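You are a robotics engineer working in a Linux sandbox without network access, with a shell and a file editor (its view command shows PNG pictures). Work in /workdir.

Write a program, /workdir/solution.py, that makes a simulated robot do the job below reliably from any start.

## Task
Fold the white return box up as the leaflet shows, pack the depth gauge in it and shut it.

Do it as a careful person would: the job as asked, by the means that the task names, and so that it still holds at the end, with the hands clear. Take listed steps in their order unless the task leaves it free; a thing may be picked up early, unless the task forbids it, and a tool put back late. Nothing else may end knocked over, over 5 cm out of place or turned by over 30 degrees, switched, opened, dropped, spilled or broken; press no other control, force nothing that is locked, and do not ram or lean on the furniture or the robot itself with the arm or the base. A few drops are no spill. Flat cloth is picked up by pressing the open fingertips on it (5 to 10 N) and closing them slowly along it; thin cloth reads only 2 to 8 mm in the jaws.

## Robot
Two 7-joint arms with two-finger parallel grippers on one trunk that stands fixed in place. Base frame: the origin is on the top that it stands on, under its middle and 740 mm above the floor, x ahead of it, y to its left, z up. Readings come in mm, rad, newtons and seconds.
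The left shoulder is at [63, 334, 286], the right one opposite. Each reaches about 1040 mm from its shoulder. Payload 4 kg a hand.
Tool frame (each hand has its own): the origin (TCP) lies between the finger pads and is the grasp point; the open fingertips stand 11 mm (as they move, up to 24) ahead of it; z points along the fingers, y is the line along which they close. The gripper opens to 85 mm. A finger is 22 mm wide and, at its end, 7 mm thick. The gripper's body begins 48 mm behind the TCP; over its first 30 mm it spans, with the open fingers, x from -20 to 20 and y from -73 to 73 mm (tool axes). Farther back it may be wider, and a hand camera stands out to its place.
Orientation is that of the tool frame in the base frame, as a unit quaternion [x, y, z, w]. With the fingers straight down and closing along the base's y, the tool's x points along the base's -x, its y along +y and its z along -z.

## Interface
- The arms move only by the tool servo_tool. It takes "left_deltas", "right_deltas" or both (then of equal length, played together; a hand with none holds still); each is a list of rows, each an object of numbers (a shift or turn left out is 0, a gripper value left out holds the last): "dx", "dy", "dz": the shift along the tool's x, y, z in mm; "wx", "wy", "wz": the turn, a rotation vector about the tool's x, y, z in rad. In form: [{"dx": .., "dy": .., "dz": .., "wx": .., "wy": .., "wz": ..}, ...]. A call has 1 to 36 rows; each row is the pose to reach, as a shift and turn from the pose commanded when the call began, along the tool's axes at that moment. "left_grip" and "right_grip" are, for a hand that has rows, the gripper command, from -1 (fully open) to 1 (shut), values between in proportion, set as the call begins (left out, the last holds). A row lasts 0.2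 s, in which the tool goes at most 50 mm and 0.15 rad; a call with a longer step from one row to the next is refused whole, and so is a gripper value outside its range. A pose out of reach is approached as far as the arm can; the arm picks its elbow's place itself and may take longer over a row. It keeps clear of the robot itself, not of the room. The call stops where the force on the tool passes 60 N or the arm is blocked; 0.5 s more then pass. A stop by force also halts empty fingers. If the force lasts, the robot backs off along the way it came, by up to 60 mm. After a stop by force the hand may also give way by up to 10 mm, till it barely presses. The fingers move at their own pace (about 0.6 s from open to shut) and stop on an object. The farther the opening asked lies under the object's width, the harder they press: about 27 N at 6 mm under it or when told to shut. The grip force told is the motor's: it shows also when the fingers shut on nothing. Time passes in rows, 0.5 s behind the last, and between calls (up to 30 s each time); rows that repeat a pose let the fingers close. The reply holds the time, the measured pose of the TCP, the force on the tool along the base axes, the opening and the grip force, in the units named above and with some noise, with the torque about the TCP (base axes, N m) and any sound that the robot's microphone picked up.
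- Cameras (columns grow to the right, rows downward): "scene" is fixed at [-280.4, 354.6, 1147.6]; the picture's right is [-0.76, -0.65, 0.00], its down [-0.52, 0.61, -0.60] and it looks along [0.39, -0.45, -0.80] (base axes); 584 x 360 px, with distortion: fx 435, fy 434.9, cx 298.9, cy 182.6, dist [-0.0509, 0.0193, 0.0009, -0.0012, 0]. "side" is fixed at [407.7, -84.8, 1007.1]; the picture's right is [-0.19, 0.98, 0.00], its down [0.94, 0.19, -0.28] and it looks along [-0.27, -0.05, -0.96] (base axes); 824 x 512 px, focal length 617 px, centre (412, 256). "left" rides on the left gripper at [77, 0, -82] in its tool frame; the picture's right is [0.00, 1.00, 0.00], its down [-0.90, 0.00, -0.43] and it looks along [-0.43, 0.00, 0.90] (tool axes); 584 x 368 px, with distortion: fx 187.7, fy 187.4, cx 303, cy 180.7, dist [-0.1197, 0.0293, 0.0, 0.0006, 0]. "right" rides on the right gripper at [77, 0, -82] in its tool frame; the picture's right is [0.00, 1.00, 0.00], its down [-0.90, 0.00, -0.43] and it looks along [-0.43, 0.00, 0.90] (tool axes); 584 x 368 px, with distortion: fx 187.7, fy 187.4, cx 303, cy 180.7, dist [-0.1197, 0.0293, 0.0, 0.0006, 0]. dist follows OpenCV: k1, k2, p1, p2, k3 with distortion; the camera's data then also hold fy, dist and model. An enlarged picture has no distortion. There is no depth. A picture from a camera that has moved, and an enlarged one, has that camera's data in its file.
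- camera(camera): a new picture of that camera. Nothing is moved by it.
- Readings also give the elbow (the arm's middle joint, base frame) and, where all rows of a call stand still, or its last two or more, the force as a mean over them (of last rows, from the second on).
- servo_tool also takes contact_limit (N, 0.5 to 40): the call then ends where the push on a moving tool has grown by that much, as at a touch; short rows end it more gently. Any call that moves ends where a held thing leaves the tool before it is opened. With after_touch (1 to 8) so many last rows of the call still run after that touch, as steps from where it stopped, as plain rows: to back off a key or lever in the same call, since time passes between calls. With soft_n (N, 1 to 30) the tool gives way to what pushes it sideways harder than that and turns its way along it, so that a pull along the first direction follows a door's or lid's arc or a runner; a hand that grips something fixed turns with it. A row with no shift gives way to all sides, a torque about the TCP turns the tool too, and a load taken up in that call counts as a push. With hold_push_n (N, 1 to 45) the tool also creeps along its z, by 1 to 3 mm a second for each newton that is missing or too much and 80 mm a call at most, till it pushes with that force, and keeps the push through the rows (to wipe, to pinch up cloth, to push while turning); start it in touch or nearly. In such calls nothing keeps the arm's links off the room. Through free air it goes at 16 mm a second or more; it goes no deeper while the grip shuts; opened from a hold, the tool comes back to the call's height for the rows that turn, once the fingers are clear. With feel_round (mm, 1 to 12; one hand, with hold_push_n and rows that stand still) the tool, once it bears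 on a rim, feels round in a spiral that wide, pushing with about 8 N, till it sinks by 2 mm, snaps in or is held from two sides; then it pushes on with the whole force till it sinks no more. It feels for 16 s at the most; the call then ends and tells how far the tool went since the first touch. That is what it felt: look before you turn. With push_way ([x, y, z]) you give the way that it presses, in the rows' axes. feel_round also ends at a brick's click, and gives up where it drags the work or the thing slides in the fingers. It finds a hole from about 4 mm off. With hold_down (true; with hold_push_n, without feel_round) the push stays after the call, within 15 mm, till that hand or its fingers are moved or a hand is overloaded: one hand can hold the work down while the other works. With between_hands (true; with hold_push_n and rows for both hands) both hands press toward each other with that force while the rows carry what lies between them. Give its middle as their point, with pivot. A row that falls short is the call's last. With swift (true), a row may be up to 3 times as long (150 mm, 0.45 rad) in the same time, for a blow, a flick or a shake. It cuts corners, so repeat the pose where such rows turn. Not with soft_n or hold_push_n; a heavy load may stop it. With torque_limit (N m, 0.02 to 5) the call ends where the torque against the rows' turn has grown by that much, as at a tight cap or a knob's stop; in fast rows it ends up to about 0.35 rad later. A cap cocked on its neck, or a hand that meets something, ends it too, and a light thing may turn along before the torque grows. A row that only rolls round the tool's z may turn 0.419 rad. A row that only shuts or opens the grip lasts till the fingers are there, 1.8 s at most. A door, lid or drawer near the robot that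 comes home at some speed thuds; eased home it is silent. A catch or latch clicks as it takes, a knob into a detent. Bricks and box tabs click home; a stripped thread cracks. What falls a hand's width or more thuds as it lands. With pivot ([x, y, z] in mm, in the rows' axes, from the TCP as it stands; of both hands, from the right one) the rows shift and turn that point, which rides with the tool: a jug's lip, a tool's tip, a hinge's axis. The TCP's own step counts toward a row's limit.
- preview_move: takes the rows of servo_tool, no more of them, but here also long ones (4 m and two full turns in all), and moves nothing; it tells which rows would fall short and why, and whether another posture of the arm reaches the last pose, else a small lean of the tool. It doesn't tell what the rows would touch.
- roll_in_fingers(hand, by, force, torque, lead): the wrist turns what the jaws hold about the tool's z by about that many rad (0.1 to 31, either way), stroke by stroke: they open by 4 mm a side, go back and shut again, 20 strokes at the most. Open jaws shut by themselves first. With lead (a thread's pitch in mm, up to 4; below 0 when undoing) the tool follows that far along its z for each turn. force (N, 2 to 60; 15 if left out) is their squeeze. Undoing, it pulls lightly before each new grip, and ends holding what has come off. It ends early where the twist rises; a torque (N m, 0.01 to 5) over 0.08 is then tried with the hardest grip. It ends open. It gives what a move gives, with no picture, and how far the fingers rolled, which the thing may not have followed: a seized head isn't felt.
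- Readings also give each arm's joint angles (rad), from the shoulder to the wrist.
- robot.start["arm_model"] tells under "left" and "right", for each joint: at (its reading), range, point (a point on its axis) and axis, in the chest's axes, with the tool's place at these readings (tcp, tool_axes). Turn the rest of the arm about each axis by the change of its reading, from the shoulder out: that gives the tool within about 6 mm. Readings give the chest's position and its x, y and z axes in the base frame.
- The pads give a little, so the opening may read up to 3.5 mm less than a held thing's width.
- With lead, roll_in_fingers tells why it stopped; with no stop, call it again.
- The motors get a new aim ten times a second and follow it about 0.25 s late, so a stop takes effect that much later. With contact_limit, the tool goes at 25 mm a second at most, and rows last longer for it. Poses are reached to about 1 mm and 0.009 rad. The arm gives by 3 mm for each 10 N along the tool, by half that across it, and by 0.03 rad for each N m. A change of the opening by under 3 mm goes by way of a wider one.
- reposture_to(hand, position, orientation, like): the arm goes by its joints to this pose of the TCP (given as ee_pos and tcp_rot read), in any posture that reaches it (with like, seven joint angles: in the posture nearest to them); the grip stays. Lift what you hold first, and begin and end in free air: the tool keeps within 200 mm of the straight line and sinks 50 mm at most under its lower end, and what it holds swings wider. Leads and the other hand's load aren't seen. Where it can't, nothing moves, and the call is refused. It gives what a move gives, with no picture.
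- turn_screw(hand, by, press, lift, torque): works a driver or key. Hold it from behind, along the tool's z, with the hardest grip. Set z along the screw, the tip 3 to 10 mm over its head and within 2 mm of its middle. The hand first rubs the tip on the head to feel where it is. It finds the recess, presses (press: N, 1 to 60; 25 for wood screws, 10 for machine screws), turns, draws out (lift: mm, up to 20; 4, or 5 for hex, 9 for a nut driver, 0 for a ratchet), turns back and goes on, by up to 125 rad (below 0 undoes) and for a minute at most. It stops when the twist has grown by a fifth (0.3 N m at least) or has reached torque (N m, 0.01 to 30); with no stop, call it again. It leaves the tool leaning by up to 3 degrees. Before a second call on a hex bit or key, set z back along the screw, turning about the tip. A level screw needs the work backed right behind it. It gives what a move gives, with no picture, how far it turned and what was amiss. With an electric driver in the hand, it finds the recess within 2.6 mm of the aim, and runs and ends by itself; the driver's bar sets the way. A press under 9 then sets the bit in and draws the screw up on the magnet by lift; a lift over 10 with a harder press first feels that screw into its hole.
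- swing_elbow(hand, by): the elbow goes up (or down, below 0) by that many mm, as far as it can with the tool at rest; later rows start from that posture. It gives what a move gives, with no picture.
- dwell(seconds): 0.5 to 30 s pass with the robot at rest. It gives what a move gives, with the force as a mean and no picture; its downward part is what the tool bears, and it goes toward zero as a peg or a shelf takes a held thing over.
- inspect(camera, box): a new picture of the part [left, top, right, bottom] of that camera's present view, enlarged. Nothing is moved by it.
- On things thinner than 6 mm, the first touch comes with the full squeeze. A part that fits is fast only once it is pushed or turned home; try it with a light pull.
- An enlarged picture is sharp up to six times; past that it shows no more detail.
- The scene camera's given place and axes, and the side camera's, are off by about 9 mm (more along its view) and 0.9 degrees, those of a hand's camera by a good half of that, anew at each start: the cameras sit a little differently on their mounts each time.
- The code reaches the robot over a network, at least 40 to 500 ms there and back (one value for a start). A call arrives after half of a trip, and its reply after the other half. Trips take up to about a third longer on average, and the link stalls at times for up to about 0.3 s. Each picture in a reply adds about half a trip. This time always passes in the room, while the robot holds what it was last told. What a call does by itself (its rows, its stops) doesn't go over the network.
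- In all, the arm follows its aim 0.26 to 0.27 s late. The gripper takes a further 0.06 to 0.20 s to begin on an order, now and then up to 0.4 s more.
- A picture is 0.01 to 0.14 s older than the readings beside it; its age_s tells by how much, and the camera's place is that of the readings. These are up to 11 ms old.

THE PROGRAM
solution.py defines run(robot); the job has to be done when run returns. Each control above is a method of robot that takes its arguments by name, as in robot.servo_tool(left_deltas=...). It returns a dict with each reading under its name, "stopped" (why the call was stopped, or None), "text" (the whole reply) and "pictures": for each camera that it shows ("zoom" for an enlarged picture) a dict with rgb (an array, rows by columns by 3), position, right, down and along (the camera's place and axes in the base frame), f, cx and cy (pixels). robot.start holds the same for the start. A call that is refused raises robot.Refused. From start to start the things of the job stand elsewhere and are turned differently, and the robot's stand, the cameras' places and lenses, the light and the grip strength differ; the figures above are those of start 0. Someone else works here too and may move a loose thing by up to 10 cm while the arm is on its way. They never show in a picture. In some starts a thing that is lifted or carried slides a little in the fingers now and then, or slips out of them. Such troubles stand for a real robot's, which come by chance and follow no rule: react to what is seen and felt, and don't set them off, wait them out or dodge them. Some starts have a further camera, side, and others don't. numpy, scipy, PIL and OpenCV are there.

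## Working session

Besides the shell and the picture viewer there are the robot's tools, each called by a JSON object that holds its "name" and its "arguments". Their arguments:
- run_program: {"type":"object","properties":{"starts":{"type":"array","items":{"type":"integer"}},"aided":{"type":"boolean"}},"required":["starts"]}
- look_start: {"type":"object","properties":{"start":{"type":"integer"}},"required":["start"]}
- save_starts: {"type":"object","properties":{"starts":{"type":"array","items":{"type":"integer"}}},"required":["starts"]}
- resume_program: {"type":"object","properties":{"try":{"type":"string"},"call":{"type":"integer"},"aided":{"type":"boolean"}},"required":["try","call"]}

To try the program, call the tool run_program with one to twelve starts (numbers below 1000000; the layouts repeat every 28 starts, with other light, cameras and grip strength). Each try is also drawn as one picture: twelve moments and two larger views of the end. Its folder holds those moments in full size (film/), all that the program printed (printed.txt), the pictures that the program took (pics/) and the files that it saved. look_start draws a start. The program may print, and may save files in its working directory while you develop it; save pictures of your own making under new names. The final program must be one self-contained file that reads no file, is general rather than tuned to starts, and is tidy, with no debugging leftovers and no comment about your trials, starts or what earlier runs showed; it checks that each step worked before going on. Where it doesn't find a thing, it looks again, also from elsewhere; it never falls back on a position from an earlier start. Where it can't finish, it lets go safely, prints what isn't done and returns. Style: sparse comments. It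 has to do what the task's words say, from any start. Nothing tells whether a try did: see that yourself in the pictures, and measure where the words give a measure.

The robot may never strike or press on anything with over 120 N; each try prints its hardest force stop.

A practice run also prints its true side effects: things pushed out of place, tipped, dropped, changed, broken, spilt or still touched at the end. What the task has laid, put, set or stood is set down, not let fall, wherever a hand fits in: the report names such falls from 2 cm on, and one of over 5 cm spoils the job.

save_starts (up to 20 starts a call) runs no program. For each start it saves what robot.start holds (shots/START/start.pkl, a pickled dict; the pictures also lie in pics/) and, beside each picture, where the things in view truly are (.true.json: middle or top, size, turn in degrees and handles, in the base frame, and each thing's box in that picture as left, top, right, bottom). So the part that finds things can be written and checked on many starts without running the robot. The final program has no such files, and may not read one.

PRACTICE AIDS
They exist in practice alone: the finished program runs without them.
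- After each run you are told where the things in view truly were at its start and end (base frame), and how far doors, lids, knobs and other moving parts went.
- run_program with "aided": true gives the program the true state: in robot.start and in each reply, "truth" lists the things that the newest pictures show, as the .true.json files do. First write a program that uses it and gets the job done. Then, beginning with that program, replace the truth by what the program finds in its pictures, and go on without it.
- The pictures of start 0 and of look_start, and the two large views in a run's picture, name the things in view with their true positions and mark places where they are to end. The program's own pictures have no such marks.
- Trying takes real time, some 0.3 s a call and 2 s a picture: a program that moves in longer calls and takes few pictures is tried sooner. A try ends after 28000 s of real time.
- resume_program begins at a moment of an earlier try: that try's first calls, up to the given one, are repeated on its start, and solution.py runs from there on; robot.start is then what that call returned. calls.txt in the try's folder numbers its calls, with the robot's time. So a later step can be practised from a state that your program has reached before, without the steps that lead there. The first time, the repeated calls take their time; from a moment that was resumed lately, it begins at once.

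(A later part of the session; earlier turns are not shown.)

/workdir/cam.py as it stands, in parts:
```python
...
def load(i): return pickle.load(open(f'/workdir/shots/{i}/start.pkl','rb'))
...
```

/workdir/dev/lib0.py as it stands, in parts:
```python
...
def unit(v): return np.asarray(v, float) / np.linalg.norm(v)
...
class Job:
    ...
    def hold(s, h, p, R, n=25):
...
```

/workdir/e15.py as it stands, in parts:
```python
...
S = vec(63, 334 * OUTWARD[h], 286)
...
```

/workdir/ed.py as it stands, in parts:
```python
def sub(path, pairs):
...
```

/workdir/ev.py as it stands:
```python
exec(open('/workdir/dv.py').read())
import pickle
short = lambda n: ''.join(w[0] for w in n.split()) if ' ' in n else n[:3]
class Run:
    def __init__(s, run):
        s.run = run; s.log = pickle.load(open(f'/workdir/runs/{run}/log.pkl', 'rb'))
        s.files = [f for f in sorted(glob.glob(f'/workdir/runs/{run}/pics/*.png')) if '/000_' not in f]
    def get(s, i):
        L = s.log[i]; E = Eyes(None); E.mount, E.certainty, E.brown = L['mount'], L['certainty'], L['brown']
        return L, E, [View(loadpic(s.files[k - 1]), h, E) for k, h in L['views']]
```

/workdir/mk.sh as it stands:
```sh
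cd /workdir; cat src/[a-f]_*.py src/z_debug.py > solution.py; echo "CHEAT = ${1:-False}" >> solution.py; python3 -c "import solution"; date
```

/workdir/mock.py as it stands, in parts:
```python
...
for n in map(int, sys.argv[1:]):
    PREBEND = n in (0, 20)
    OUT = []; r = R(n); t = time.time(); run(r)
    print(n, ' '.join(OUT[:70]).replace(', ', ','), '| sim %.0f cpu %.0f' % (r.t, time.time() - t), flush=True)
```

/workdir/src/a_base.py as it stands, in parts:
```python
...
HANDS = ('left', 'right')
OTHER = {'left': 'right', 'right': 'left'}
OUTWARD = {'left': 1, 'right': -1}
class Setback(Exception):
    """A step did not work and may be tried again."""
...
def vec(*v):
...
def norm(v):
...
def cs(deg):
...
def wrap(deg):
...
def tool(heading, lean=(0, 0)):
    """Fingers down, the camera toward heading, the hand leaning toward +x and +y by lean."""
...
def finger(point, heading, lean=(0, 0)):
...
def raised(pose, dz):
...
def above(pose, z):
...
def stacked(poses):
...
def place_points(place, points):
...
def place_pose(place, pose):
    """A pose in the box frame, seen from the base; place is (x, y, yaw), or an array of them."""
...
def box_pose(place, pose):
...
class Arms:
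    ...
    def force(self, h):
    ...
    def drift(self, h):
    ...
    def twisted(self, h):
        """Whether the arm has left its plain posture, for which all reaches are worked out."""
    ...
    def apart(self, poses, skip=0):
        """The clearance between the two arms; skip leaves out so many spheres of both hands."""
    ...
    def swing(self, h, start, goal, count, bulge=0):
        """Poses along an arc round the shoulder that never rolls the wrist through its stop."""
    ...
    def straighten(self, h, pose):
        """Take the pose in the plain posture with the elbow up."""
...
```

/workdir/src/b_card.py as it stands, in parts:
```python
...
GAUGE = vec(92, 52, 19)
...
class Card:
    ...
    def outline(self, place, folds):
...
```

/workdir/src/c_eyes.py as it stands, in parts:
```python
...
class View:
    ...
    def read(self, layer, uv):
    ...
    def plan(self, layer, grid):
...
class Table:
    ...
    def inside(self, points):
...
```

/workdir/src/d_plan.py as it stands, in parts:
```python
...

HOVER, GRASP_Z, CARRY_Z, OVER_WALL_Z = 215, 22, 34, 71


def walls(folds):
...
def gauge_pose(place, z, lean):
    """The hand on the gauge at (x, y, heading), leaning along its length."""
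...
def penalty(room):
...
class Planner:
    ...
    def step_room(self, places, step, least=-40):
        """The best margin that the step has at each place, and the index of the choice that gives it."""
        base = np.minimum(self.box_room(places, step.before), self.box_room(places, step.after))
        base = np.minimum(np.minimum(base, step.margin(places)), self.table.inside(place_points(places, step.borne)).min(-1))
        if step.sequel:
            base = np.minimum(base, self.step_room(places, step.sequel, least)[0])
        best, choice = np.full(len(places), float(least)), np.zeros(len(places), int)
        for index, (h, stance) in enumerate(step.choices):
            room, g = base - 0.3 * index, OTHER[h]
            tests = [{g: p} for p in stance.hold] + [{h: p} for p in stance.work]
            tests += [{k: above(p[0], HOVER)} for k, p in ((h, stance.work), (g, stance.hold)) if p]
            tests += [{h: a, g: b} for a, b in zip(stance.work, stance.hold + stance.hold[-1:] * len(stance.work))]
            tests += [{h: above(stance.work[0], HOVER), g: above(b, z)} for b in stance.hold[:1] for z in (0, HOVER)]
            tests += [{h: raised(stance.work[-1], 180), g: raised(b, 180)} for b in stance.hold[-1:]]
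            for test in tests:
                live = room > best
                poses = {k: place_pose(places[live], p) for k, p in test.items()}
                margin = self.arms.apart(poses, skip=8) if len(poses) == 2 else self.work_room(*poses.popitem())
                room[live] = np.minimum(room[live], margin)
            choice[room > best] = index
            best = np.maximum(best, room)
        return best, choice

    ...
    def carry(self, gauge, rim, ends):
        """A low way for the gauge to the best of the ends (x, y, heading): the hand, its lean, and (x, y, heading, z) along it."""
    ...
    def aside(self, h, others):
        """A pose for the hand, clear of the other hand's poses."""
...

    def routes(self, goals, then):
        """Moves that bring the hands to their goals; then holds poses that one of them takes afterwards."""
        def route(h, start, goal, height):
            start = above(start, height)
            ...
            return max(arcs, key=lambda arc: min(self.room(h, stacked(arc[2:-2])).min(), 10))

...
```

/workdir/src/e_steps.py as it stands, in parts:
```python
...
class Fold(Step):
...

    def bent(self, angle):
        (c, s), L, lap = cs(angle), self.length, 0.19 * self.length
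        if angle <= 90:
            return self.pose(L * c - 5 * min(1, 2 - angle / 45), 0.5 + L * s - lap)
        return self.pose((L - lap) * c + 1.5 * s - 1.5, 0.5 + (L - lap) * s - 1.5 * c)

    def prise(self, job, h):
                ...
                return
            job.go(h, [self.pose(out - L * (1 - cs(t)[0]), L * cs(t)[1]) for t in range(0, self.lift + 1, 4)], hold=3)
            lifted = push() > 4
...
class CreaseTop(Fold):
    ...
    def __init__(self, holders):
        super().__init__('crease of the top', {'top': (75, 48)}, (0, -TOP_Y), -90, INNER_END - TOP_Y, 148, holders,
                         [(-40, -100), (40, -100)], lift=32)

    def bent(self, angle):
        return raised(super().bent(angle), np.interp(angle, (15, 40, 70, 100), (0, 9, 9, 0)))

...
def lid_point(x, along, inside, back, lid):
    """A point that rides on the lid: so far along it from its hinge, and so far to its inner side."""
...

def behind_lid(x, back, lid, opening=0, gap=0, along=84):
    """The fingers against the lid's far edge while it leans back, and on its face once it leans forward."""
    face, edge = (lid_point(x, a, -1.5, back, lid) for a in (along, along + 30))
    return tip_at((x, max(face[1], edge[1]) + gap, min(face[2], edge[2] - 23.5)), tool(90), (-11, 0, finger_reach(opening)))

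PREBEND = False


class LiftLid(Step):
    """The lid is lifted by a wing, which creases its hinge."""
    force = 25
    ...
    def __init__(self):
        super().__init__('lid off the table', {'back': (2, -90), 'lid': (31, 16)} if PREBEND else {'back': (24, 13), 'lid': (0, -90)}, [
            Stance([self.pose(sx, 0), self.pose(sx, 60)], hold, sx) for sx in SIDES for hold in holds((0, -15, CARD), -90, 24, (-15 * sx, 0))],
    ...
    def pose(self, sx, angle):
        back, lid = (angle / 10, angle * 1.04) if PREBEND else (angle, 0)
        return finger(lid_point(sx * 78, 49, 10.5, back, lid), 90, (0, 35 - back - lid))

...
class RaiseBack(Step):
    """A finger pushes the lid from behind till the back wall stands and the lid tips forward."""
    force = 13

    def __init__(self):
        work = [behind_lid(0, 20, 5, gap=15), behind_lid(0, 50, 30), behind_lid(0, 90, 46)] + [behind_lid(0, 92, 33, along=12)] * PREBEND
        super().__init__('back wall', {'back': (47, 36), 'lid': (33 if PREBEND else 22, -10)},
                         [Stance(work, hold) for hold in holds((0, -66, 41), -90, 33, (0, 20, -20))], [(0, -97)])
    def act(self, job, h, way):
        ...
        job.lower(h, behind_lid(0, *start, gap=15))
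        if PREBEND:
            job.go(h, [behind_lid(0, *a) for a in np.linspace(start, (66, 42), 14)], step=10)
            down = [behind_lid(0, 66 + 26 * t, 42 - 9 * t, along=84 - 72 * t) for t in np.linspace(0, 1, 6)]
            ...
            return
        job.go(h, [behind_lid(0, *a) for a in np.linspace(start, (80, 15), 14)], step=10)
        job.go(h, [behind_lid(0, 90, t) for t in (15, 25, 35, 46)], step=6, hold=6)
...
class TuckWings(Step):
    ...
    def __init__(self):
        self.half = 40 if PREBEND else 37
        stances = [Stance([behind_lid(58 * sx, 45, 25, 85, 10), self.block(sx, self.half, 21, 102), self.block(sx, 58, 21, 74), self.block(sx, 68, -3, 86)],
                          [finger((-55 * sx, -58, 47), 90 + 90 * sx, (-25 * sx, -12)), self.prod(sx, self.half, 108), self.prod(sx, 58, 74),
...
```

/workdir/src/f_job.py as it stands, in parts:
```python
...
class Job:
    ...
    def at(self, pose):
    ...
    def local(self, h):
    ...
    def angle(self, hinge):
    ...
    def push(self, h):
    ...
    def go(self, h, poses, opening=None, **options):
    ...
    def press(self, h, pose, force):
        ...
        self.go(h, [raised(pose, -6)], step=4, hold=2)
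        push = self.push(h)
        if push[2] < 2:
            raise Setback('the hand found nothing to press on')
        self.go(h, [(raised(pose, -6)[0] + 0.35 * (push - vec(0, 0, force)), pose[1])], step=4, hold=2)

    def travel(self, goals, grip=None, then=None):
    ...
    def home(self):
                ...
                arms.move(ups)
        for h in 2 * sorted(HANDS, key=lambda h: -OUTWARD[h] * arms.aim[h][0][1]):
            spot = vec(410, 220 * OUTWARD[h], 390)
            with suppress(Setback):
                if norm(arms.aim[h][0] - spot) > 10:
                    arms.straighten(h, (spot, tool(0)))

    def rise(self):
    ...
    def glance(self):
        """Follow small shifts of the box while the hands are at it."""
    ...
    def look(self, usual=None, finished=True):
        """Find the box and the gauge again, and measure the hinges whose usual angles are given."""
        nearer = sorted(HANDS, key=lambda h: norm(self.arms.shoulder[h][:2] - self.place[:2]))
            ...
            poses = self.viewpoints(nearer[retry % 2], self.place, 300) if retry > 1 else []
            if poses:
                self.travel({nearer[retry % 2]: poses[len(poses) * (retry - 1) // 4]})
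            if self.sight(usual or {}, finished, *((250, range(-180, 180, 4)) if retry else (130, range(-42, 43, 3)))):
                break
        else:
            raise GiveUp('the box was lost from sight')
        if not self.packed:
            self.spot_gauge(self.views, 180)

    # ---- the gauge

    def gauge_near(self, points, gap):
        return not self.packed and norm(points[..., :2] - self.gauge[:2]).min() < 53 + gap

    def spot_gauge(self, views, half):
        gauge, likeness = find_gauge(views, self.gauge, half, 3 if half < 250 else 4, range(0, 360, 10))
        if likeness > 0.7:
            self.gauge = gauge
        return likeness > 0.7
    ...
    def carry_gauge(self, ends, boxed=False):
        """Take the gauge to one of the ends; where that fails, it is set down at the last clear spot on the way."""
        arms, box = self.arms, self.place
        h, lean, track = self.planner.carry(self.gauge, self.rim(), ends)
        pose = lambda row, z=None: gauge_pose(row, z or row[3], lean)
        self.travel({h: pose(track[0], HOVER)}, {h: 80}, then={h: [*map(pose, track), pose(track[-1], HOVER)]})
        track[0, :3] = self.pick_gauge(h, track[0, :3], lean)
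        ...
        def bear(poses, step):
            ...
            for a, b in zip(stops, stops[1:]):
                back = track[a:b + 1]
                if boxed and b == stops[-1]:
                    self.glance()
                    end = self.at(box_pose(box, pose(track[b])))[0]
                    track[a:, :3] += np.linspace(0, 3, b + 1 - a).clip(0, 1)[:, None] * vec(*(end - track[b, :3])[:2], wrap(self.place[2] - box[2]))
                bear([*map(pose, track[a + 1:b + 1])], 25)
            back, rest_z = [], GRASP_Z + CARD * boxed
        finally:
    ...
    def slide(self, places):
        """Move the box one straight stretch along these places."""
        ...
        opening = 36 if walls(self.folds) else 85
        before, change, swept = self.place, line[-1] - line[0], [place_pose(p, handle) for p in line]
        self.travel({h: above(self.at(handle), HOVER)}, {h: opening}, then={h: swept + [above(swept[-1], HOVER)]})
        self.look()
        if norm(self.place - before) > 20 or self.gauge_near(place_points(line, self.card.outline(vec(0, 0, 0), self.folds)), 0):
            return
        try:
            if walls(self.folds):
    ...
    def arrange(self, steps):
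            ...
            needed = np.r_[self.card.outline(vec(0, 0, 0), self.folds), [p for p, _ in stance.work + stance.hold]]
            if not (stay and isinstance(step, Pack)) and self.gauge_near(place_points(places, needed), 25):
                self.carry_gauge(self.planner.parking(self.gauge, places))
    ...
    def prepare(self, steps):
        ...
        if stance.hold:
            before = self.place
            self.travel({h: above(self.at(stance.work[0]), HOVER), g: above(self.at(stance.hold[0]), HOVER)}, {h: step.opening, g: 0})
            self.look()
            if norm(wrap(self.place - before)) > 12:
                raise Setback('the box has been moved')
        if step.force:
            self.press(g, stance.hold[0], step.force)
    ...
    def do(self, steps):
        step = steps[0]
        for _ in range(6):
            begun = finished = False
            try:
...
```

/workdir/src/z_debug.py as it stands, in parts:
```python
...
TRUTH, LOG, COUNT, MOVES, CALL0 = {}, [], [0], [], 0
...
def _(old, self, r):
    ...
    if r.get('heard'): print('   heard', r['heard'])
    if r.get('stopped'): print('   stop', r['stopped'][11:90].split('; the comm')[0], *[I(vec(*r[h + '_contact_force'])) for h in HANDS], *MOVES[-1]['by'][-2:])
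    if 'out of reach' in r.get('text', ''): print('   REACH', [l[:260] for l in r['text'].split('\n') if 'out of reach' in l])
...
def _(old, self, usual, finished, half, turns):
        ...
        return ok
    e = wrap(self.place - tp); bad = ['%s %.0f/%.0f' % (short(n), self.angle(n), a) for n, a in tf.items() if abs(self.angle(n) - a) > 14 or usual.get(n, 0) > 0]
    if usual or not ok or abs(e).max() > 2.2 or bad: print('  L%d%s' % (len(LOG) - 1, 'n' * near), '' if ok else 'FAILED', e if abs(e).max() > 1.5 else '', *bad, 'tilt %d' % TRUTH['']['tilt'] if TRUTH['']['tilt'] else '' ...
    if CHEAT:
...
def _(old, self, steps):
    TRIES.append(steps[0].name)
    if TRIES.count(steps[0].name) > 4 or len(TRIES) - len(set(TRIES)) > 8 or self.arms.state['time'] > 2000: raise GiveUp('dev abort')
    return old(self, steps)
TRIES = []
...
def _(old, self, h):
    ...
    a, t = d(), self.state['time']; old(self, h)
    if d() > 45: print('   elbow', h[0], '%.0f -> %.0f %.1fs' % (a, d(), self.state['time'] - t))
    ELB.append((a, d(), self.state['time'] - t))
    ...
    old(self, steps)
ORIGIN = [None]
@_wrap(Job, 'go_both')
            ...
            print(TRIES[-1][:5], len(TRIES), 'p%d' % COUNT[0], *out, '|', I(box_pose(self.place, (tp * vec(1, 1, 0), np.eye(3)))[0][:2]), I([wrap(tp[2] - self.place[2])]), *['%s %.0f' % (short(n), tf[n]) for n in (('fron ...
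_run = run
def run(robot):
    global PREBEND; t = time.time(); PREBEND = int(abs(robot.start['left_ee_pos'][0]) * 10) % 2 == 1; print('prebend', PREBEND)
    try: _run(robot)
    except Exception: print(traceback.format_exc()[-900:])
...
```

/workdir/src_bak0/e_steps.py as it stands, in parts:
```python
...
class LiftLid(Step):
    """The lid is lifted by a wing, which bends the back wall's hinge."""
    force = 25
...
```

```bash
cd /workdir && for r in runs/07[2-5]_*; do grep -E '^[0-9]+ [A-Z]' $r/printed.txt | sed -E 's/^[0-9]+ ([A-Z ]+) t.*/\1/' | sort | uniq -c | awk -v r=$r '$1>1{print r, $0}'; done | grep -v TOP; python3 mb.py 075_start3 34 35 | cut -c1-150; python3 mb.py 075_start3 37 38 | cut -c1-150;  python3 mb.py 075_start20 28 29 | cut -c1-150; python3 mb.py 075_start25 44 45 | cut -c1-150
```

```text
runs/072_start0       2 LEFT EARS
runs/072_start0       2 LEFT SIDE
runs/072_start0       3 WINGS
runs/072_start10       2 LEFT WING
runs/072_start15       2 FRONT WALL
runs/072_start15       4 INNER WALL
runs/072_start18       2 LEFT SIDE
runs/072_start18       4 WINGS
runs/072_start22       4 FLAP AND LID
runs/072_start22       2 WINGS
runs/072_start27       2 LEFT SIDE
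runs/072_start27       2 RIGHT EARS
runs/072_start3       2 INNER WALL
runs/072_start3       2 LEFT EARS
runs/072_start6       4 FLAP AND LID
runs/072_start6       2 LEFT WING
runs/072_start7       2 LEFT SIDE
runs/072_start7       2 LEFT WING
runs/072_start7       4 WINGS
runs/072_start8       2 LEFT WING
runs/072_start8       4 WINGS
runs/073_start10       4 BACK WALL
runs/074_start1       2 FLAP AND LID
runs/074_start1       4 LEFT SIDE
runs/074_start1       2 RIGHT SIDE
runs/074_start1       2 WINGS
runs/074_start11       4 WINGS
runs/074_start13       2 INNER WALL
runs/074_start13       2 WINGS
runs/074_start16       2 DEPTH GAUGE
runs/074_start16       2 LEFT WING
runs/074_start16       2 WINGS
runs/074_start17       2 RIGHT WING
runs/074_start19       2 LEFT SIDE
runs/074_start19       2 WINGS
runs/074_start2       2 LEFT WING
runs/074_start2       2 WINGS
runs/074_start20       2 INNER WALL
runs/074_start20       3 WINGS
runs/074_start25       2 LID OFF THE TABLE
runs/074_start25       2 RIGHT WING
runs/074_start5       2 WINGS
runs/074_start9       2 INNER WALL
runs/074_start9       2 RIGHT WING
runs/075_start16       4 DEPTH GAUGE
runs/075_start20       3 BACK WALL
runs/075_start20       2 INNER WALL
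runs/075_start20       2 RIGHT WING
runs/075_start25       4 BACK WALL
runs/075_start25       2 INNER WALL
runs/075_start27       4 BACK WALL
runs/075_start27       2 LEFT EARS
runs/075_start3       2 INNER WALL
runs/075_start4       3 BACK WALL
runs/075_start4       3 DEPTH GAUGE
runs/075_start9       2 RIGHT SIDE
276 lower l 3,-62,74 o85 F 2,-0,0 | r 1,43,7 o0 F 0,0,33  
277 lower l 2,-62,43 o85 F -0,-0,-0 | r 1,42,7 o0 F 0,1,34  
278 act l 1,-34,64 o85 F -0,-3,-1 | r 1,43,7 o0 F 0,1,33  
279 act l 1,-40,60 o71 F -0,-3,1 | r 1,43,7 o0 F 0,2,33  
280 act l 1,-44,56 o56 F -2,-3,0 | r 1,43,7 o0 F 0,1,32  
281 act l 2,-49,51 o45 F -0,-2,0 | r 1,43,7 o0 F 0,2,33  
282 act l 2,-52,47 o34 F 0,-3,-0 | r 1,43,7 o0 F 0,1,33  
283 act l 2,-46,33 o35 F 1,-2,6 | r 1,43,7 o0 F 1,1,33  
284 act l 1,-49,12 o32 F 0,-2,5 | r 1,43,7 o0 F 1,1,33  
285 act l 1,-52,12 o26 F -1,5,1 | r 1,42,7 o0 F 0,1,33  
286 act l 1,-53,14 o20 F -0,4,-2 | r 1,42,7 o0 F 0,1,33  
287 act l 1,-53,15 o21 F 1,-1,13 | r 1,42,7 o0 F 0,0,33  
288 act l 2,-43,12 o60 F 0,-1,-0 | r 1,42,7 o0 F 0,1,33  
289 act l 2,-69,85 o59 F 1,-0,-1 | r 1,42,7 o0 F 0,0,34  
290 rise l 1,-70,284 o59 F 0,-0,1 | r 2,44,195 o0 F 1,0,1  
0,0 0 {'lw': 0, 'bac': 0, 'lid': 0, 'fla': 0, 'inn': 1, 'top': 64, 'rw': 0, 'fro': 45}
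0,1 0 {'lw': 0, 'bac': 0, 'lid': -1, 'fla': 0, 'inn': 31, 'top': 69, 'rw': 0, 'fro': 52}
302 lower l 4,-63,73 o85 F -1,-0,-1 | r 2,41,7 o0 F 0,1,33  
303 lower l 4,-64,43 o85 F 0,0,0 | r 2,41,7 o0 F 1,1,33  
304 act l 2,-36,65 o85 F -0,-3,1 | r 2,41,7 o0 F 0,1,34  
305 act l 2,-41,60 o71 F -1,-4,0 | r 2,41,7 o0 F 2,0,33  
306 act l 2,-46,55 o57 F -1,-2,-1 | r 2,41,7 o0 F 1,0,33  
307 act l 3,-50,51 o44 F 0,-2,0 | r 2,41,7 o0 F 1,1,33  
308 act l 2,-53,48 o34 F 0,-1,1 | r 2,41,7 o0 F -0,2,33  
309 act l 2,-48,31 o35 F -0,-2,3 | r 2,41,7 o0 F 0,1,33  
310 act l 2,-49,27 o34 F 1,-0,2 | r 2,42,8 o0 F 0,1,4 row 4 (left hand): the held thing left the tool;  
311 act l 2,-53,7 o32 F -0,2,1 | r 2,42,7 o0 F -1,4,37  
312 act l 3,-59,9 o12 F 1,-0,1 | r 2,41,7 o0 F -1,2,37  
313 act l 2,-57,8 o12 F -0,7,-6 | r 2,40,7 o0 F -1,2,37  
314 act l 3,-59,8 o10 F 3,-0,3 | r 2,40,7 o0 F -1,1,36  
315 act l 2,-45,11 o60 F -0,0,0 | r 2,40,7 o0 F -2,2,36  click, click
316 act l 2,-72,84 o60 F -0,0,-0 | r 2,40,7 o0 F -1,2,36  
317 rise l 2,-70,282 o60 F -0,-0,1 | r 1,40,193 o0 F 0,0,1  
0,0 0 {'lw': 0, 'bac': 0, 'lid': 0, 'fla': 0, 'inn': 31, 'top': 69, 'rw': 0, 'fro': 52}
1,-0 0 {'lw': 0, 'bac': 0, 'lid': 0, 'fla': 0, 'inn': 98, 'top': 81, 'rw': 0, 'fro': 89}
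229 lower l 0,-62,73 o85 F 0,-0,0 | r -0,41,7 o0 F 3,5,28  
230 lower l -0,-63,44 o85 F -0,0,-0 | r -0,41,7 o0 F 3,5,28  
231 act l -1,-35,64 o85 F -0,-3,-2 | r -0,41,7 o0 F 2,5,28  
232 act l -1,-41,59 o71 F 0,-2,-2 | r -1,41,7 o0 F 2,5,27  
233 act l -1,-46,54 o56 F 0,-4,-0 | r -1,41,7 o0 F 2,5,28  
234 act l -1,-50,50 o45 F 1,-3,-0 | r -1,41,7 o0 F 2,4,27  
235 act l -1,-53,46 o34 F -0,-3,-1 | r -1,41,7 o0 F 2,5,27  
236 act l -1,-46,34 o36 F 3,-2,15 | r -1,41,7 o0 F 2,5,27  
237 act l -1,-52,7 o38 F -0,-1,5 | r -0,41,8 o0 F 2,4,27 row 9 (left hand): the held thing left the tool;  
238 act l -1,-52,8 o38 F -0,-1,-2 | r -0,41,7 o0 F 2,2,28  
239 act l -1,-58,13 o34 F 0,-2,1 | r -0,41,7 o0 F 3,2,28  
240 act l -1,-57,15 o33 F 0,-1,0 | r -0,41,7 o0 F 3,3,28  
241 act l -1,-62,12 o32 F 1,-7,8 | r -1,41,7 o0 F 2,3,28  
242 act l -1,-43,13 o60 F -0,-0,0 | r -1,41,7 o0 F 2,3,28  
243 act l -0,-70,86 o60 F 0,0,1 | r -1,41,7 o0 F 3,3,28  
244 rise l 1,-70,288 o60 F 0,-0,0 | r -0,45,194 o0 F 0,0,1  
0,0 0 {'fla': 0, 'lw': 0, 'lid': 0, 'top': 66, 'fro': 44, 'inn': 1, 'bac': 0, 'rw': 0}
0,15 0 {'fla': 0, 'lw': 0, 'lid': 0, 'top': 62, 'fro': 52, 'inn': 22, 'bac': 0, 'rw': 0}
335 lower l -0,42,7 o0 F -1,1,33 | r -1,-63,74 o85 F -0,0,1  
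336 lower l -0,42,7 o0 F -0,2,33 | r -0,-64,44 o85 F 0,-0,-0  
337 act l -1,42,7 o0 F 0,2,33 | r -1,-36,65 o85 F 1,-3,-1  
338 act l -1,42,7 o0 F 0,2,34 | r -1,-42,60 o71 F 1,-2,-1  
339 act l -1,42,7 o0 F 0,1,33 | r -1,-47,56 o56 F 0,-3,-1  
340 act l -1,42,7 o0 F 1,1,33 | r -1,-51,51 o45 F -2,-2,2  
341 act l -1,42,7 o0 F 0,1,33 | r -1,-55,48 o34 F -0,-2,0  
342 act l -1,42,7 o0 F 0,2,33 | r -1,-47,34 o35 F -1,-3,7  
343 act l 0,43,8 o0 F 1,1,3 | r -1,-50,17 o34 F 1,1,0 row 7 (right hand): the held thing left the tool; 
344 act l 0,43,8 o0 F -1,6,36 | r -1,-53,11 o34 F 1,2,4 row 6 (right hand): the held thing left the tool; 
345 act l 1,43,7 o0 F 2,2,31 | r -1,-53,11 o32 F 0,-4,6  
346 act l 1,43,7 o0 F 2,2,32 | r -1,-56,14 o24 F -0,1,3  
347 act l 1,43,7 o0 F 2,2,31 | r -1,-59,14 o16 F -1,-3,2  
348 act l 1,43,7 o0 F 2,2,31 | r -1,-59,13 o16 F -1,-5,11  
349 act l 1,43,7 o0 F 2,2,31 | r -1,-45,12 o61 F -1,-1,1  
350 act l 1,43,7 o0 F 1,2,32 | r -1,-71,86 o60 F -1,1,0  
351 rise l -1,42,192 o0 F -0,-0,1 | r 0,-72,283 o60 F -0,-1,1  
0,0 0 {'inn': 3, 'top': 70, 'fro': 42, 'bac': 0, 'lw': 0, 'rw': 0, 'lid': 0, 'fla': 0}
1,-4 0 {'inn': 47, 'top': 68, 'fro': 53, 'bac': 0, 'lw': 0, 'rw': 0, 'lid': 0, 'fla': 0}
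```

```bash
cd /workdir && cat e15.py; python3 e15.py 075_start4 58 61 left | cut -c1-200; echo; python3 e15.py 075_start27 56 60 left | cut -c1-200; python3 - <<'EOF'
import pickle
s=pickle.load(open('shots/0/start.pkl','rb')); print({k:v for k,v in s['arm_model']['left'].items() if k in('range',)})
EOF
```

```text
"""python3 e15.py RUN LOOK_A LOOK_B HAND: joint angles along moves"""
exec(open('/workdir/ev.py').read())
run, a, b, h = sys.argv[1], int(sys.argv[2]), int(sys.argv[3]), sys.argv[4]; r = Run(run); M = pickle.load(open(f'runs/{run}/moves.pkl', 'rb'))
I = lambda v: ','.join('%.0f' % x for x in v); last = None
S = vec(63, 334 * OUTWARD[h], 286)
for i, m in enumerate(M):
    if 'left_ee_pos' in m and r.log[a]['time'] < m['time'] <= r.log[b]['time']:
        R = Rotation.from_quat(m[h + '_tcp_rot']).as_matrix(); p = vec(*m[h + '_ee_pos']); q = vec(*m[h + '_joint angles'])
        if last is not None and abs(q - last).max() < .02: continue
        last = q
        print(i + 1, m['by'][-1], I(p), 'z', np.round(R[:, 2], 2).tolist(), 'span %.0f' % norm(p - R[:, 2] * WRIST - S), 'q', ' '.join('%.2f' % x for x in q), 'elb', I(m[h + '_elbow']), (m['stopped'] or '')[11:60])
445 lower 308,194,145 z [0.0, -0.0, -1.0] span 327 q -0.36 1.26 -1.96 2.24 1.09 1.66 2.92 elb 430,483,420 
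446 lower 307,194,116 z [0.01, -0.01, -1.0] span 312 q -0.35 1.31 -1.89 2.28 1.17 1.62 2.89 elb 436,481,401 
447 act 291,84,142 z [0.0, 0.0, -1.0] span 376 q -0.02 1.22 -1.82 2.08 1.15 1.61 2.77 elb 455,350,434 
449 act 291,86,76 z [0.0, 0.0, -1.0] span 352 q -0.01 1.33 -1.69 2.16 1.31 1.54 2.72 elb 467,347,391 
451 act 305,172,130 z [0.0, 0.0, -1.0] span 329 q -0.28 1.27 -1.89 2.23 1.14 1.63 2.87 elb 440,456,415 
453 rise 305,172,290 z [0.0, 0.0, -1.0] span 428 q -0.32 1.03 -2.16 1.91 0.84 1.86 3.02 elb 394,457,509 
456 travel 322,248,216 z [-0.0, 0.0, -1.0] span 364 q -0.50 1.25 -2.20 2.12 0.94 1.89 3.06 elb 401,535,426 
458 home 320,248,303 z [0.0, 0.0, -1.0] span 424 q -0.46 1.15 -2.35 1.92 0.82 2.05 3.06 elb 394,516,462 
460 straighten 410,220,390 z [0.0, 0.0, -1.0] span 552 q 0.29 0.13 -0.02 1.46 0.00 1.56 -0.30 elb 110,320,704 
462 travel 320,248,214 z [-0.0, -0.0, -1.0] span 360 q 0.32 0.04 0.02 2.15 -0.00 0.95 -1.69 elb 77,330,706 

421 lower 317,268,162 z [-0.01, 0.0, -1.0] span 323 q 2.55 -1.38 0.95 2.29 0.99 1.88 3.03 elb 410,553,369 
422 lower 318,270,134 z [-0.0, 0.0, -1.0] span 307 q 2.55 -1.44 1.00 2.34 1.05 1.87 3.02 elb 410,555,346 
423 act 304,193,141 z [-0.0, 0.0, -1.0] span 325 q 2.78 -1.35 1.09 2.29 1.07 1.77 2.86 elb 446,465,381 
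425 act 304,194,74 z [-0.0, 0.0, -1.0] span 296 q 2.80 -1.49 1.23 2.39 1.26 1.74 2.82 elb 457,463,328 
427 act 319,281,126 z [0.0, -0.0, -1.0] span 300 q 2.52 -1.46 1.00 2.37 1.07 1.88 3.04 elb 406,568,337 
429 rise 318,280,262 z [0.01, -0.0, -1.0] span 385 q 2.55 -1.25 0.73 2.09 0.80 2.05 3.06 elb 397,547,420 
435 home 315,281,276 z [0.01, 0.0, -1.0] span 392 q 2.54 -1.22 0.71 2.06 0.78 2.05 3.05 elb 386,544,437 
436 straighten 410,220,390 z [0.0, 0.0, -1.0] span 551 q 0.35 0.12 0.05 1.46 -0.00 1.56 -0.30 elb 114,317,704 
438 travel 333,356,216 z [-0.0, -0.01, -1.0] span 362 q 0.15 0.04 0.27 2.15 -0.02 0.96 -1.26 elb 79,332,708 
444 travel 293,131,298 z [0.0, 0.0, -1.0] span 444 q 0.49 0.02 -0.22 1.87 0.01 1.25 1.38 elb 73,329,706 
{'range': [[-3.05433, 3.05433], [-2.19911, 2.19911], [-3.05433, 3.05433], [0.03491, 2.53073], [-3.05433, 3.05433], [-2.04204, 2.04204], [-3.05433, 3.05433]]}
```

```bash
cd /workdir && python3 e15.py 075_start4 50 58 left | cut -c1-200; echo; python3 e15.py 075_start27 49 56 left | cut -c1-200; cat > e26.py <<'EOF'
"""python3 e26.py GLOB: moments at which an arm becomes twisted."""
exec(open('/workdir/ev.py').read())
import glob, os, types
I = lambda v: ','.join('%.0f' % x for x in v)
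for d in sorted(glob.glob('runs/' + sys.argv[1])):
    try: M = [m for m in pickle.load(open(d + '/moves.pkl', 'rb')) if 'left_ee_pos' in m]; S = pickle.load(open(d + '/state_00.pkl', 'rb'))
    except Exception: continue
    A = Arms(types.SimpleNamespace(start={**M[0], **S['start']})); was = {h: True for h in HANDS}; out = []
    for i, m in enumerate(M):
        A.state = m
        for h in HANDS:
            t = A.twisted(h)
            if t and not was[h]: out.append('%d%s:%s(%.0f)' % (i, h[0], m['by'][-1], norm(A.drift(h))))
            was[h] = t
    print(os.path.basename(d), *out)
EOF
python3 e26.py '07[45]*'
```

```text
402 lower 195,-96,67 z [0.0, -0.0, -1.0] span 458 q 1.44 0.65 0.26 1.84 -0.24 0.68 -0.17 elb 96,78,620 
403 lower 194,-97,37 z [0.0, -0.0, -1.0] span 453 q 1.42 0.70 0.23 1.86 -0.26 0.60 -0.16 elb 106,62,608 
405 slide 270,-36,39 z [-0.01, -0.0, -1.0] span 429 q 1.32 0.69 0.40 1.94 -0.47 0.60 -0.43 elb 131,72,612 
407 rise 269,-36,215 z [-0.01, -0.0, -1.0] span 486 q 1.44 0.38 0.54 1.74 -0.23 1.08 -0.64 elb 91,174,678 
410 travel 320,246,215 z [-0.01, 0.01, -1.0] span 363 q 1.32 0.04 1.06 2.17 -0.03 0.96 -1.65 elb 72,312,707 
419 lower 322,246,88 z [0.0, -0.0, -1.0] span 294 q 0.87 0.40 0.73 2.38 -0.56 0.52 -1.07 elb 171,207,672 
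420 lower 321,246,58 z [0.0, -0.0, -1.0] span 283 q 0.75 0.48 0.59 2.42 -0.72 0.41 -0.94 elb 208,201,660 
421 act 291,84,142 z [0.0, 0.01, -1.0] span 377 q 1.47 0.39 0.84 2.13 -0.40 0.79 -1.76 elb 86,168,671 
423 act 292,86,77 z [0.0, 0.0, -1.0] span 352 q 1.33 0.53 0.71 2.20 -0.61 0.61 -1.57 elb 118,118,645 
425 act 306,172,130 z [0.0, 0.0, -1.0] span 329 q 1.27 0.32 0.87 2.28 -0.39 0.69 -1.51 elb 108,199,682 
427 rise 306,171,290 z [0.0, 0.0, -1.0] span 428 q 1.51 -0.05 0.92 1.95 0.04 1.22 -2.00 elb 68,346,709 
430 travel 321,248,215 z [0.0, 0.0, -1.0] span 361 q 1.32 0.03 1.06 2.17 -0.03 0.95 -1.64 elb 72,315,704 
436 travel 282,21,301 z [-0.01, 0.0, -1.0] span 502 q 1.36 0.20 0.51 1.68 -0.11 1.29 1.52 elb 84,249,696 

386 travel 322,285,215 z [-0.0, -0.0, -1.0] span 356 q 0.58 0.01 0.43 2.17 -0.01 0.96 -1.54 elb 70,329,707 
395 lower 313,245,127 z [-0.0, 0.0, -1.0] span 306 q 0.61 0.22 0.34 2.33 -0.12 0.61 -1.58 elb 139,281,698 
396 lower 312,246,96 z [0.0, 0.0, -1.0] span 290 q 0.56 0.30 0.30 2.38 -0.19 0.47 -1.51 elb 174,266,686 
397 act 289,122,141 z [0.0, 0.0, -1.0] span 351 q 0.96 0.26 0.28 2.19 -0.11 0.70 -2.02 elb 127,242,696 
399 act 290,123,76 z [0.0, 0.0, -1.0] span 326 q 0.90 0.43 0.22 2.28 -0.20 0.46 -1.93 elb 176,197,667 
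401 act 303,209,129 z [-0.0, 0.0, -1.0] span 311 q 0.74 0.22 0.34 2.32 -0.12 0.62 -1.72 elb 136,269,696 
403 rise 303,211,290 z [0.0, 0.0, -1.0] span 414 q 0.79 -0.07 0.31 1.98 0.02 1.23 -1.89 elb 43,357,705 
406 travel 334,353,215 z [-0.0, -0.0, -1.0] span 362 q 0.48 0.03 0.60 2.16 -0.02 0.96 -1.26 elb 79,328,704 
412 travel 292,130,300 z [0.0, -0.0, -1.0] span 445 q 0.79 0.01 0.09 1.87 0.00 1.25 1.40 elb 70,330,708 
074_start1 179r:lower(160) 194r:lower(151) 290r:act(177) 339r:both(143) 377l:both(142)
074_start11 63r:travel(185)
074_start13 69l:travel(165) 232r:act(222) 249r:lower(141) 326r:lower(199) 428l:both(145) 463r:both(147)
074_start16 40l:rise(112) 288l:act(145)
074_start17 30l:travel(179) 43l:lower(169) 101r:travel(147) 177l:act(201) 284l:act(146) 289r:lower(182)
074_start19 40l:travel(243) 131l:lower(154) 146l:lower(165) 174l:lower(152) 249r:lower(174)
074_start2 121r:travel(152)
074_start20 38r:travel(142) 177r:act(171) 197r:act(153) 319l:both(322) 349l:both(48)
074_start25 324l:lower(236) 354r:act(314) 363l:press(140) 368r:act(303)
074_start4 74r:lower(177) 242r:lower(146) 281r:travel(140)
074_start5 44l:lower(156) 130r:press(148) 145r:press(149) 168l:act(144) 239r:act(163)
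074_start9 38l:travel(198) 63l:rise(262) 140r:press(165) 154r:press(143) 313l:lower(162) 320r:act(155) 336r:travel(353)
075_start11 57r:slide(148) 60r:travel(93) 310r:act(146)
075_start16 40l:rise(99) 249l:act(158) 274l:travel(148)
075_start17 54l:lower(157) 108r:lower(172) 115r:act(143) 173l:lower(140) 240r:travel(179) 281l:act(149) 286r:lower(158)
075_start20 274r:act(150)
075_start25 336l:lower(196) 424r:act(217)
075_start27 69l:lower(145) 76l:press(142) 83l:lower(140) 231r:press(145) 279r:lower(203) 283l:lower(505) 298r:lower(163) 302l:lower(479)
075_start3 97r:lower(151) 194l:act(195) 214l:act(202) 325l:act(142)
075_start4 74r:lower(145) 173l:act(206) 306l:lower(451)
075_start6
075_start7
075_start8 14l:bear(185) 132l:travel(239)
075_start9 26r:slide(156) 67r:travel(143)
```

```bash
cd /workdir && cp -r src src_bak6 && cat ed.py && cat > /tmp/p1.py <<'EOF'
from ed import sub
sub('src/e_steps.py', [
('''PREBEND = False


class LiftLid''', 'class LiftLid'),
('"""The lid is lifted by a wing, which creases its hinge."""', '''"""The lid is lifted by a wing, which bends the back wall's hinge."""'''),
("{'back': (2, -90), 'lid': (31, 16)} if PREBEND else {'back': (24, 13), 'lid': (0, -90)}", "{'back': (24, 13), 'lid': (0, -90)}"),
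('''        back, lid = (angle / 10, angle * 1.04) if PREBEND else (angle, 0)
        return finger(lid_point(sx * 78, 49, 10.5, back, lid), 90, (0, 35 - back - lid))''',
'''        return finger(lid_point(sx * 78, 49, 10.5, angle, 0), 90, (0, 35 - angle))'''),
(" + [behind_lid(0, 92, 33, along=12)] * PREBEND", ""),
("(33 if PREBEND else 22, -10)", "(22, -10)"),
(("        if PREBEND:\n", "        job.go(h, [behind_lid(0, *a) for a in np.linspace(start, (80, 15)"), ""),
("        self.half = 40 if PREBEND else 37\n", ""),
('''    force = 13
    opening = 85
''', '''    force = 13
    opening = 85
    half = 37
'''),
("def behind_lid(x, back, lid, opening=0, gap=0, along=84):", "def behind_lid(x, back, lid, opening=0, gap=0):"),
("for a in (along, along + 30))", "for a in (84, 114))"),
# the top's prise
('''    def bent(self, angle):
        (c, s), L, lap = cs(angle), self.length, 0.19 * self.length
        if angle <= 90:
            return self.pose(L * c - 5 * min(1, 2 - angle / 45), 0.5 + L * s - lap)
        return self.pose((L - lap) * c + 1.5 * s - 1.5, 0.5 + (L - lap) * s - 1.5 * c)
''', '''    def lead(self, angle):
        return 0

    def bent(self, angle):
        (c, s), L, lap, z = cs(angle), self.length, 0.19 * self.length, 0.5 + self.lead(angle)
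        if angle <= 90:
            return self.pose(L * c - 5 * min(1, 2 - angle / 45), z + L * s - lap)
        return self.pose((L - lap) * c + 1.5 * s - 1.5, z + (L - lap) * s - 1.5 * c)
'''),
("L * cs(t)[1]) for t in range(0, self.lift + 1, 4)]", "L * cs(t)[1] + self.lead(t) / 2) for t in range(0, self.lift + 1, 4)]"),
('''lift=32)

    def bent(self, angle):
        return raised(super().bent(angle), np.interp(angle, (15, 40, 70, 100), (0, 9, 9, 0)))''',
'''lift=44)

    def lead(self, angle):
        return np.interp(angle, (15, 40, 70, 100), (0, 9, 9, 0))'''),
])
sub('src/d_plan.py', [
('''            room, g = base - 0.3 * index, OTHER[h]
''', '''            room, g = base - 0.3 * index, OTHER[h]
            if step.force:
                room = np.minimum(room, self.table.inside(place_pose(places, stance.hold[0])[0]) - 36)
'''),
("HOVER, GRASP_Z, CARRY_Z, OVER_WALL_Z = 215, 22, 34, 71\n", "HOVER, GRASP_Z, CARRY_Z, OVER_WALL_Z = 215, 22, 34, 71\nREST = {h: (vec(410, 220 * k, 390), tool(0)) for h, k in OUTWARD.items()}\n"),
(('''    def routes(self, goals, then):''', None), '''    def route(self, h, start, goal, height):
        start = above(start, height)
        arcs = [[start, *self.arms.swing(h, start, above(goal, height), 14, bulge), goal] for bulge in (0, 60, -60, 120)]
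        return max(arcs, key=lambda arc: min(self.room(h, stacked(arc[2:-2])).min(), 10))

    def rate(self, plan, height, then):
        """For goals to be reached one after another: the cost, how much the arms would overlap on the way, and the moves."""
        now, legs, cost, overlap = dict(self.arms.aim), [], len(plan) + height / 100, 0
        for leg in plan:
            legs.append({h: self.route(h, now[h], goal, height) for h, goal in leg.items()})
            poses = {h: stacked(legs[-1].get(h, [now[h]])) for h in HANDS}
            gaps = self.arms.apart(poses)
            overlap = max(overlap, min(0, gaps[0], gaps[-1]) - gaps.min())
            for room in (gaps - 10, *(self.room(h, poses[h]) for h in leg)):
                toll = penalty(room)
                cost += toll.max() - max(toll[0], toll[-1] * (leg is plan[-1])) + toll.mean() / len(plan)
            now.update(leg)
        for h, later in then.items():
            cost += 2 * penalty(self.arms.apart({h: stacked(later), OTHER[h]: now[OTHER[h]]}).min() - 20)
        return cost, overlap, legs

    def routes(self, goals, then):
        """Moves that bring the hands to their goals; then holds poses that one of them takes afterwards."""
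        in_turn = lambda poses: [[{h: poses[h]} for h in order] for order in itertools.permutations(poses, 2)]
        plans, options = [[goals]] + in_turn(goals), []
        for h, g in ((h, OTHER[h]) for h in goals):
            swept = stacked(self.route(h, self.arms.aim[h], goals[h], HOVER) + then.get(h, []))
            plans.append([{g: self.aside(g, swept)}, {h: goals[h]}] + [{g: goals[g]} for _ in {g} & set(goals)])
        for retreat in [[]] + in_turn(REST):
            options += [self.rate(retreat + plan, height, then) for plan in plans for height in (HOVER, 280, 345)]
            cost, overlap, legs = min(options, key=lambda o: o[0])
            if cost < 25:
                break
        if overlap > 15:
            raise Setback("the arms are in each other's way")
        return legs
'''),
])
sub('src/f_job.py', [
('''        push = self.push(h)
        if push[2] < 2:
            raise Setback('the hand found nothing to press on')
        self.go(h, [(raised(pose, -6)[0] + 0.35 * (push - vec(0, 0, force)), pose[1])], step=4, hold=2)
''', '''        if self.push(h)[2] < 2:
            raise Setback('the hand found nothing to press on')
        for _ in range(3):
            self.go(h, [(self.local(h)[0] + 0.35 * (self.push(h) - vec(0, 0, force)), pose[1])], step=4, hold=2)
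            if self.push(h)[2] > 0.8 * force:
                break
'''),
('''        for h in 2 * sorted(HANDS, key=lambda h: -OUTWARD[h] * arms.aim[h][0][1]):
            spot = vec(410, 220 * OUTWARD[h], 390)
            with suppress(Setback):
                if norm(arms.aim[h][0] - spot) > 10:
                    arms.straighten(h, (spot, tool(0)))
''', '''        clearance = lambda h: np.minimum(arms.apart({**arms.aim, h: stacked(arms.swing(h, arms.aim[h], REST[h], 12))}), 40).sum()
        for h in 2 * sorted(HANDS, key=clearance, reverse=True):
            with suppress(Setback):
                if norm(arms.aim[h][0] - REST[h][0]) > 10 or arms.twisted(h):
                    arms.straighten(h, REST[h])
'''),
('''        """Find the box and the gauge again, and measure the hinges whose usual angles are given."""''',
 '''        """Find the box and the gauge again, and measure the hinges in usual; tells whether a hand had to move for it."""'''),
('''            if poses:
                self.travel({nearer[retry % 2]: poses[len(poses) * (retry - 1) // 4]})
''', '''            if poses:
                with suppress(Setback):
                    self.travel({nearer[retry % 2]: poses[len(poses) * (retry - 1) // 4]})
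'''),
('''        if not self.packed:
            self.spot_gauge(self.views, 180)
''', '''        if not self.packed:
            self.spot_gauge(self.views, 180)
        return retry > 1

    def approach(self, goals, grip, then=None):
        """Bring the hands over the box; gives how far it is from where it was expected."""
        before = self.place
        self.travel(goals, grip, then)
        if self.look():
            self.travel(goals, grip, then)
        return norm(wrap(self.place - before))
'''),
('''    def gauge_near(self, points, gap):
        return not self.packed and norm(points[..., :2] - self.gauge[:2]).min() < 53 + gap
''', '''    def gauge_gap(self, points):
        return 1e3 if self.packed else norm(points[..., :2] - self.gauge[:2]).min() - norm(GAUGE[:2]) / 2

    def free_gauge(self):
        """Slide the box away from a gauge that lies too near its walls for the fingers."""
        rim, away = self.rim(), (self.place - self.gauge) * (1, 1, 0)
        fingers = place_points(self.gauge, vec((0, 45, 0), (0, -45, 0)))
        if norm(away) > 75 and norm(rim[rim[:, 2] > 8, None, :2] - fingers[:, :2]).min(initial=99) < 28:
            self.slide(self.place + np.outer((30, 50, 70), unit(away)))
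            raise Setback('the gauge lay too near the box')
'''),
('''        arms, box = self.arms, self.place
        h, lean, track = self.planner.carry(self.gauge, self.rim(), ends)
        pose = lambda row, z=None: gauge_pose(row, z or row[3], lean)
''', '''        self.free_gauge()
        arms, (h, lean, track) = self.arms, self.planner.carry(self.gauge, self.rim(), ends)
        pose = lambda row, z=None: gauge_pose(row, z or row[3], lean)
        over_floor = box_pose(self.place, pose(track[-1]))
'''),
('''                back = track[a:b + 1]
                if boxed and b == stops[-1]:
                    self.glance()
                    end = self.at(box_pose(box, pose(track[b])))[0]
                    track[a:, :3] += np.linspace(0, 3, b + 1 - a).clip(0, 1)[:, None] * vec(*(end - track[b, :3])[:2], wrap(self.place[2] - box[2]))
                bear([*map(pose, track[a + 1:b + 1])], 25)
''', '''                if a:
                    back = []
                    bear([pose(track[a], GRASP_Z + 7)], 5)
                    if arms.force(h)[2] > 0:
                        raise Setback('the gauge has slid in the fingers and touches the table')
                back = track[a:b + 1]
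                if boxed and b == stops[-1]:
                    self.glance()
                    track[a:, :2] += np.linspace(0, 3, b + 1 - a).clip(0, 1)[:, None] * (self.at(over_floor)[0][:2] - track[b, :2])
                bear([*map(pose, track[a:b + 1])], 25)
            if boxed:
                self.glance()
                if norm(self.at(over_floor)[0] - arms.aim[h][0]) > 25:
                    raise Setback('the box has been pushed away')
                bear([self.at(over_floor)], 10)
'''),
('''            if poses:
                self.travel({h: poses[len(poses) * (shift + 1) // 4]}, {h: 85})
''', '''            if poses:
                with suppress(Setback):
                    self.travel({h: poses[len(poses) * (shift + 1) // 4]}, {h: 85})
'''),
('''        before, change, swept = self.place, line[-1] - line[0], [place_pose(p, handle) for p in line]
        self.travel({h: above(self.at(handle), HOVER)}, {h: opening}, then={h: swept + [above(swept[-1], HOVER)]})
        self.look()
        if norm(self.place - before) > 20 or self.gauge_near(place_points(line, self.card.outline(vec(0, 0, 0), self.folds)), 0):
            return
''', '''        change, swept = line[-1] - line[0], [place_pose(p, handle) for p in line]
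        if self.approach({h: above(self.at(handle), HOVER)}, {h: opening}, {h: swept + [above(swept[-1], HOVER)]}) > 20:
            return
        if self.gauge_gap(place_points(line, self.card.outline(vec(0, 0, 0), self.folds))) < min(0, self.gauge_gap(self.rim()) - 8):
            return
'''),
("self.gauge_near(place_points(places, needed), 25):", "self.gauge_gap(place_points(places, needed)) < 25:"),
('''            before = self.place
            self.travel({h: above(self.at(stance.work[0]), HOVER), g: above(self.at(stance.hold[0]), HOVER)}, {h: step.opening, g: 0})
            self.look()
            if norm(wrap(self.place - before)) > 12:
                raise Setback('the box has been moved')
''', '''            hovers = {h: above(self.at(stance.work[0]), HOVER), g: above(self.at(stance.hold[0]), HOVER)}
            if self.approach(hovers, {h: step.opening, g: 0}) > 12:
                raise Setback('the box has been moved')
'''),
("        for _ in range(6):\n            begun", "        for _ in range(8):\n            begun"),
])
sub('src/z_debug.py', [
("    global PREBEND; t = time.time(); PREBEND = int(abs(robot.start['left_ee_pos'][0]) * 10) % 2 == 1; print('prebend', PREBEND)\n", "    t = time.time()\n"),
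(("ORIGIN = [None]", "_run = run"), ""),
("TRIES.count(steps[0].name) > 4 or len(TRIES) - len(set(TRIES)) > 8 or self.arms.state['time'] > 2000", "TRIES.count(steps[0].name) > 5 or len(TRIES) - len(set(TRIES)) > 10 or self.arms.state['time'] > 2400"),
("    if d() > 45: print('   elbow'", "    if d() > 80: print('   elbow'"),
("    if r.get('stopped'): print", "    if r.get('stopped') and not ('left the tool' in r['stopped'] and MOVES[-1]['by'][-1] != 'bear') and 'set_down' not in MOVES[-1]['by']: print"),
("if usual or not ok or abs(e).max() > 2.2 or bad:", "if usual or not ok or abs(e).max() > 3.2 or bad:"),
("if abs(self.angle(n) - a) > 14 or usual.get(n, 0) > 0]", "if abs(self.angle(n) - a) > 19 or usual.get(n, 0) > 0]"),
])
sub('mock.py', [("    PREBEND = n in (0, 20)\n", "")])
EOF
python3 /tmp/p1.py 2>&1 || PYTHONPATH=/workdir python3 /tmp/p1.py; grep -n PREBEND src/*; ls runs/048_start0 runs/048_start0/pics 2>&1 | head; ls shots/0 shots/0/pics
```

```text
def sub(path, pairs):
    s = open(path).read()
    for a, b in pairs:
        if isinstance(a, tuple):
            i = s.index(a[0]); j = s.index(a[1], i) if a[1] else len(s); s = s[:i] + b + s[j:]
        else:
            assert s.count(a) == 1, (path, a, s.count(a)); s = s.replace(a, b)
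    open(path, 'w').write(s)
ls: cannot access 'runs/048_start0/pics': No such file or directory
runs/048_start0:
calls.txt
film.png
printed.txt
solution.py
survey.pkl
shots/0:
pics
start.pkl

shots/0/pics:
000_left.json
000_left.png
000_left.true.json
000_right.json
000_right.png
000_right.true.json
000_scene.json
000_scene.png
000_scene.true.json
000_side.json
000_side.png
000_side.true.json
```

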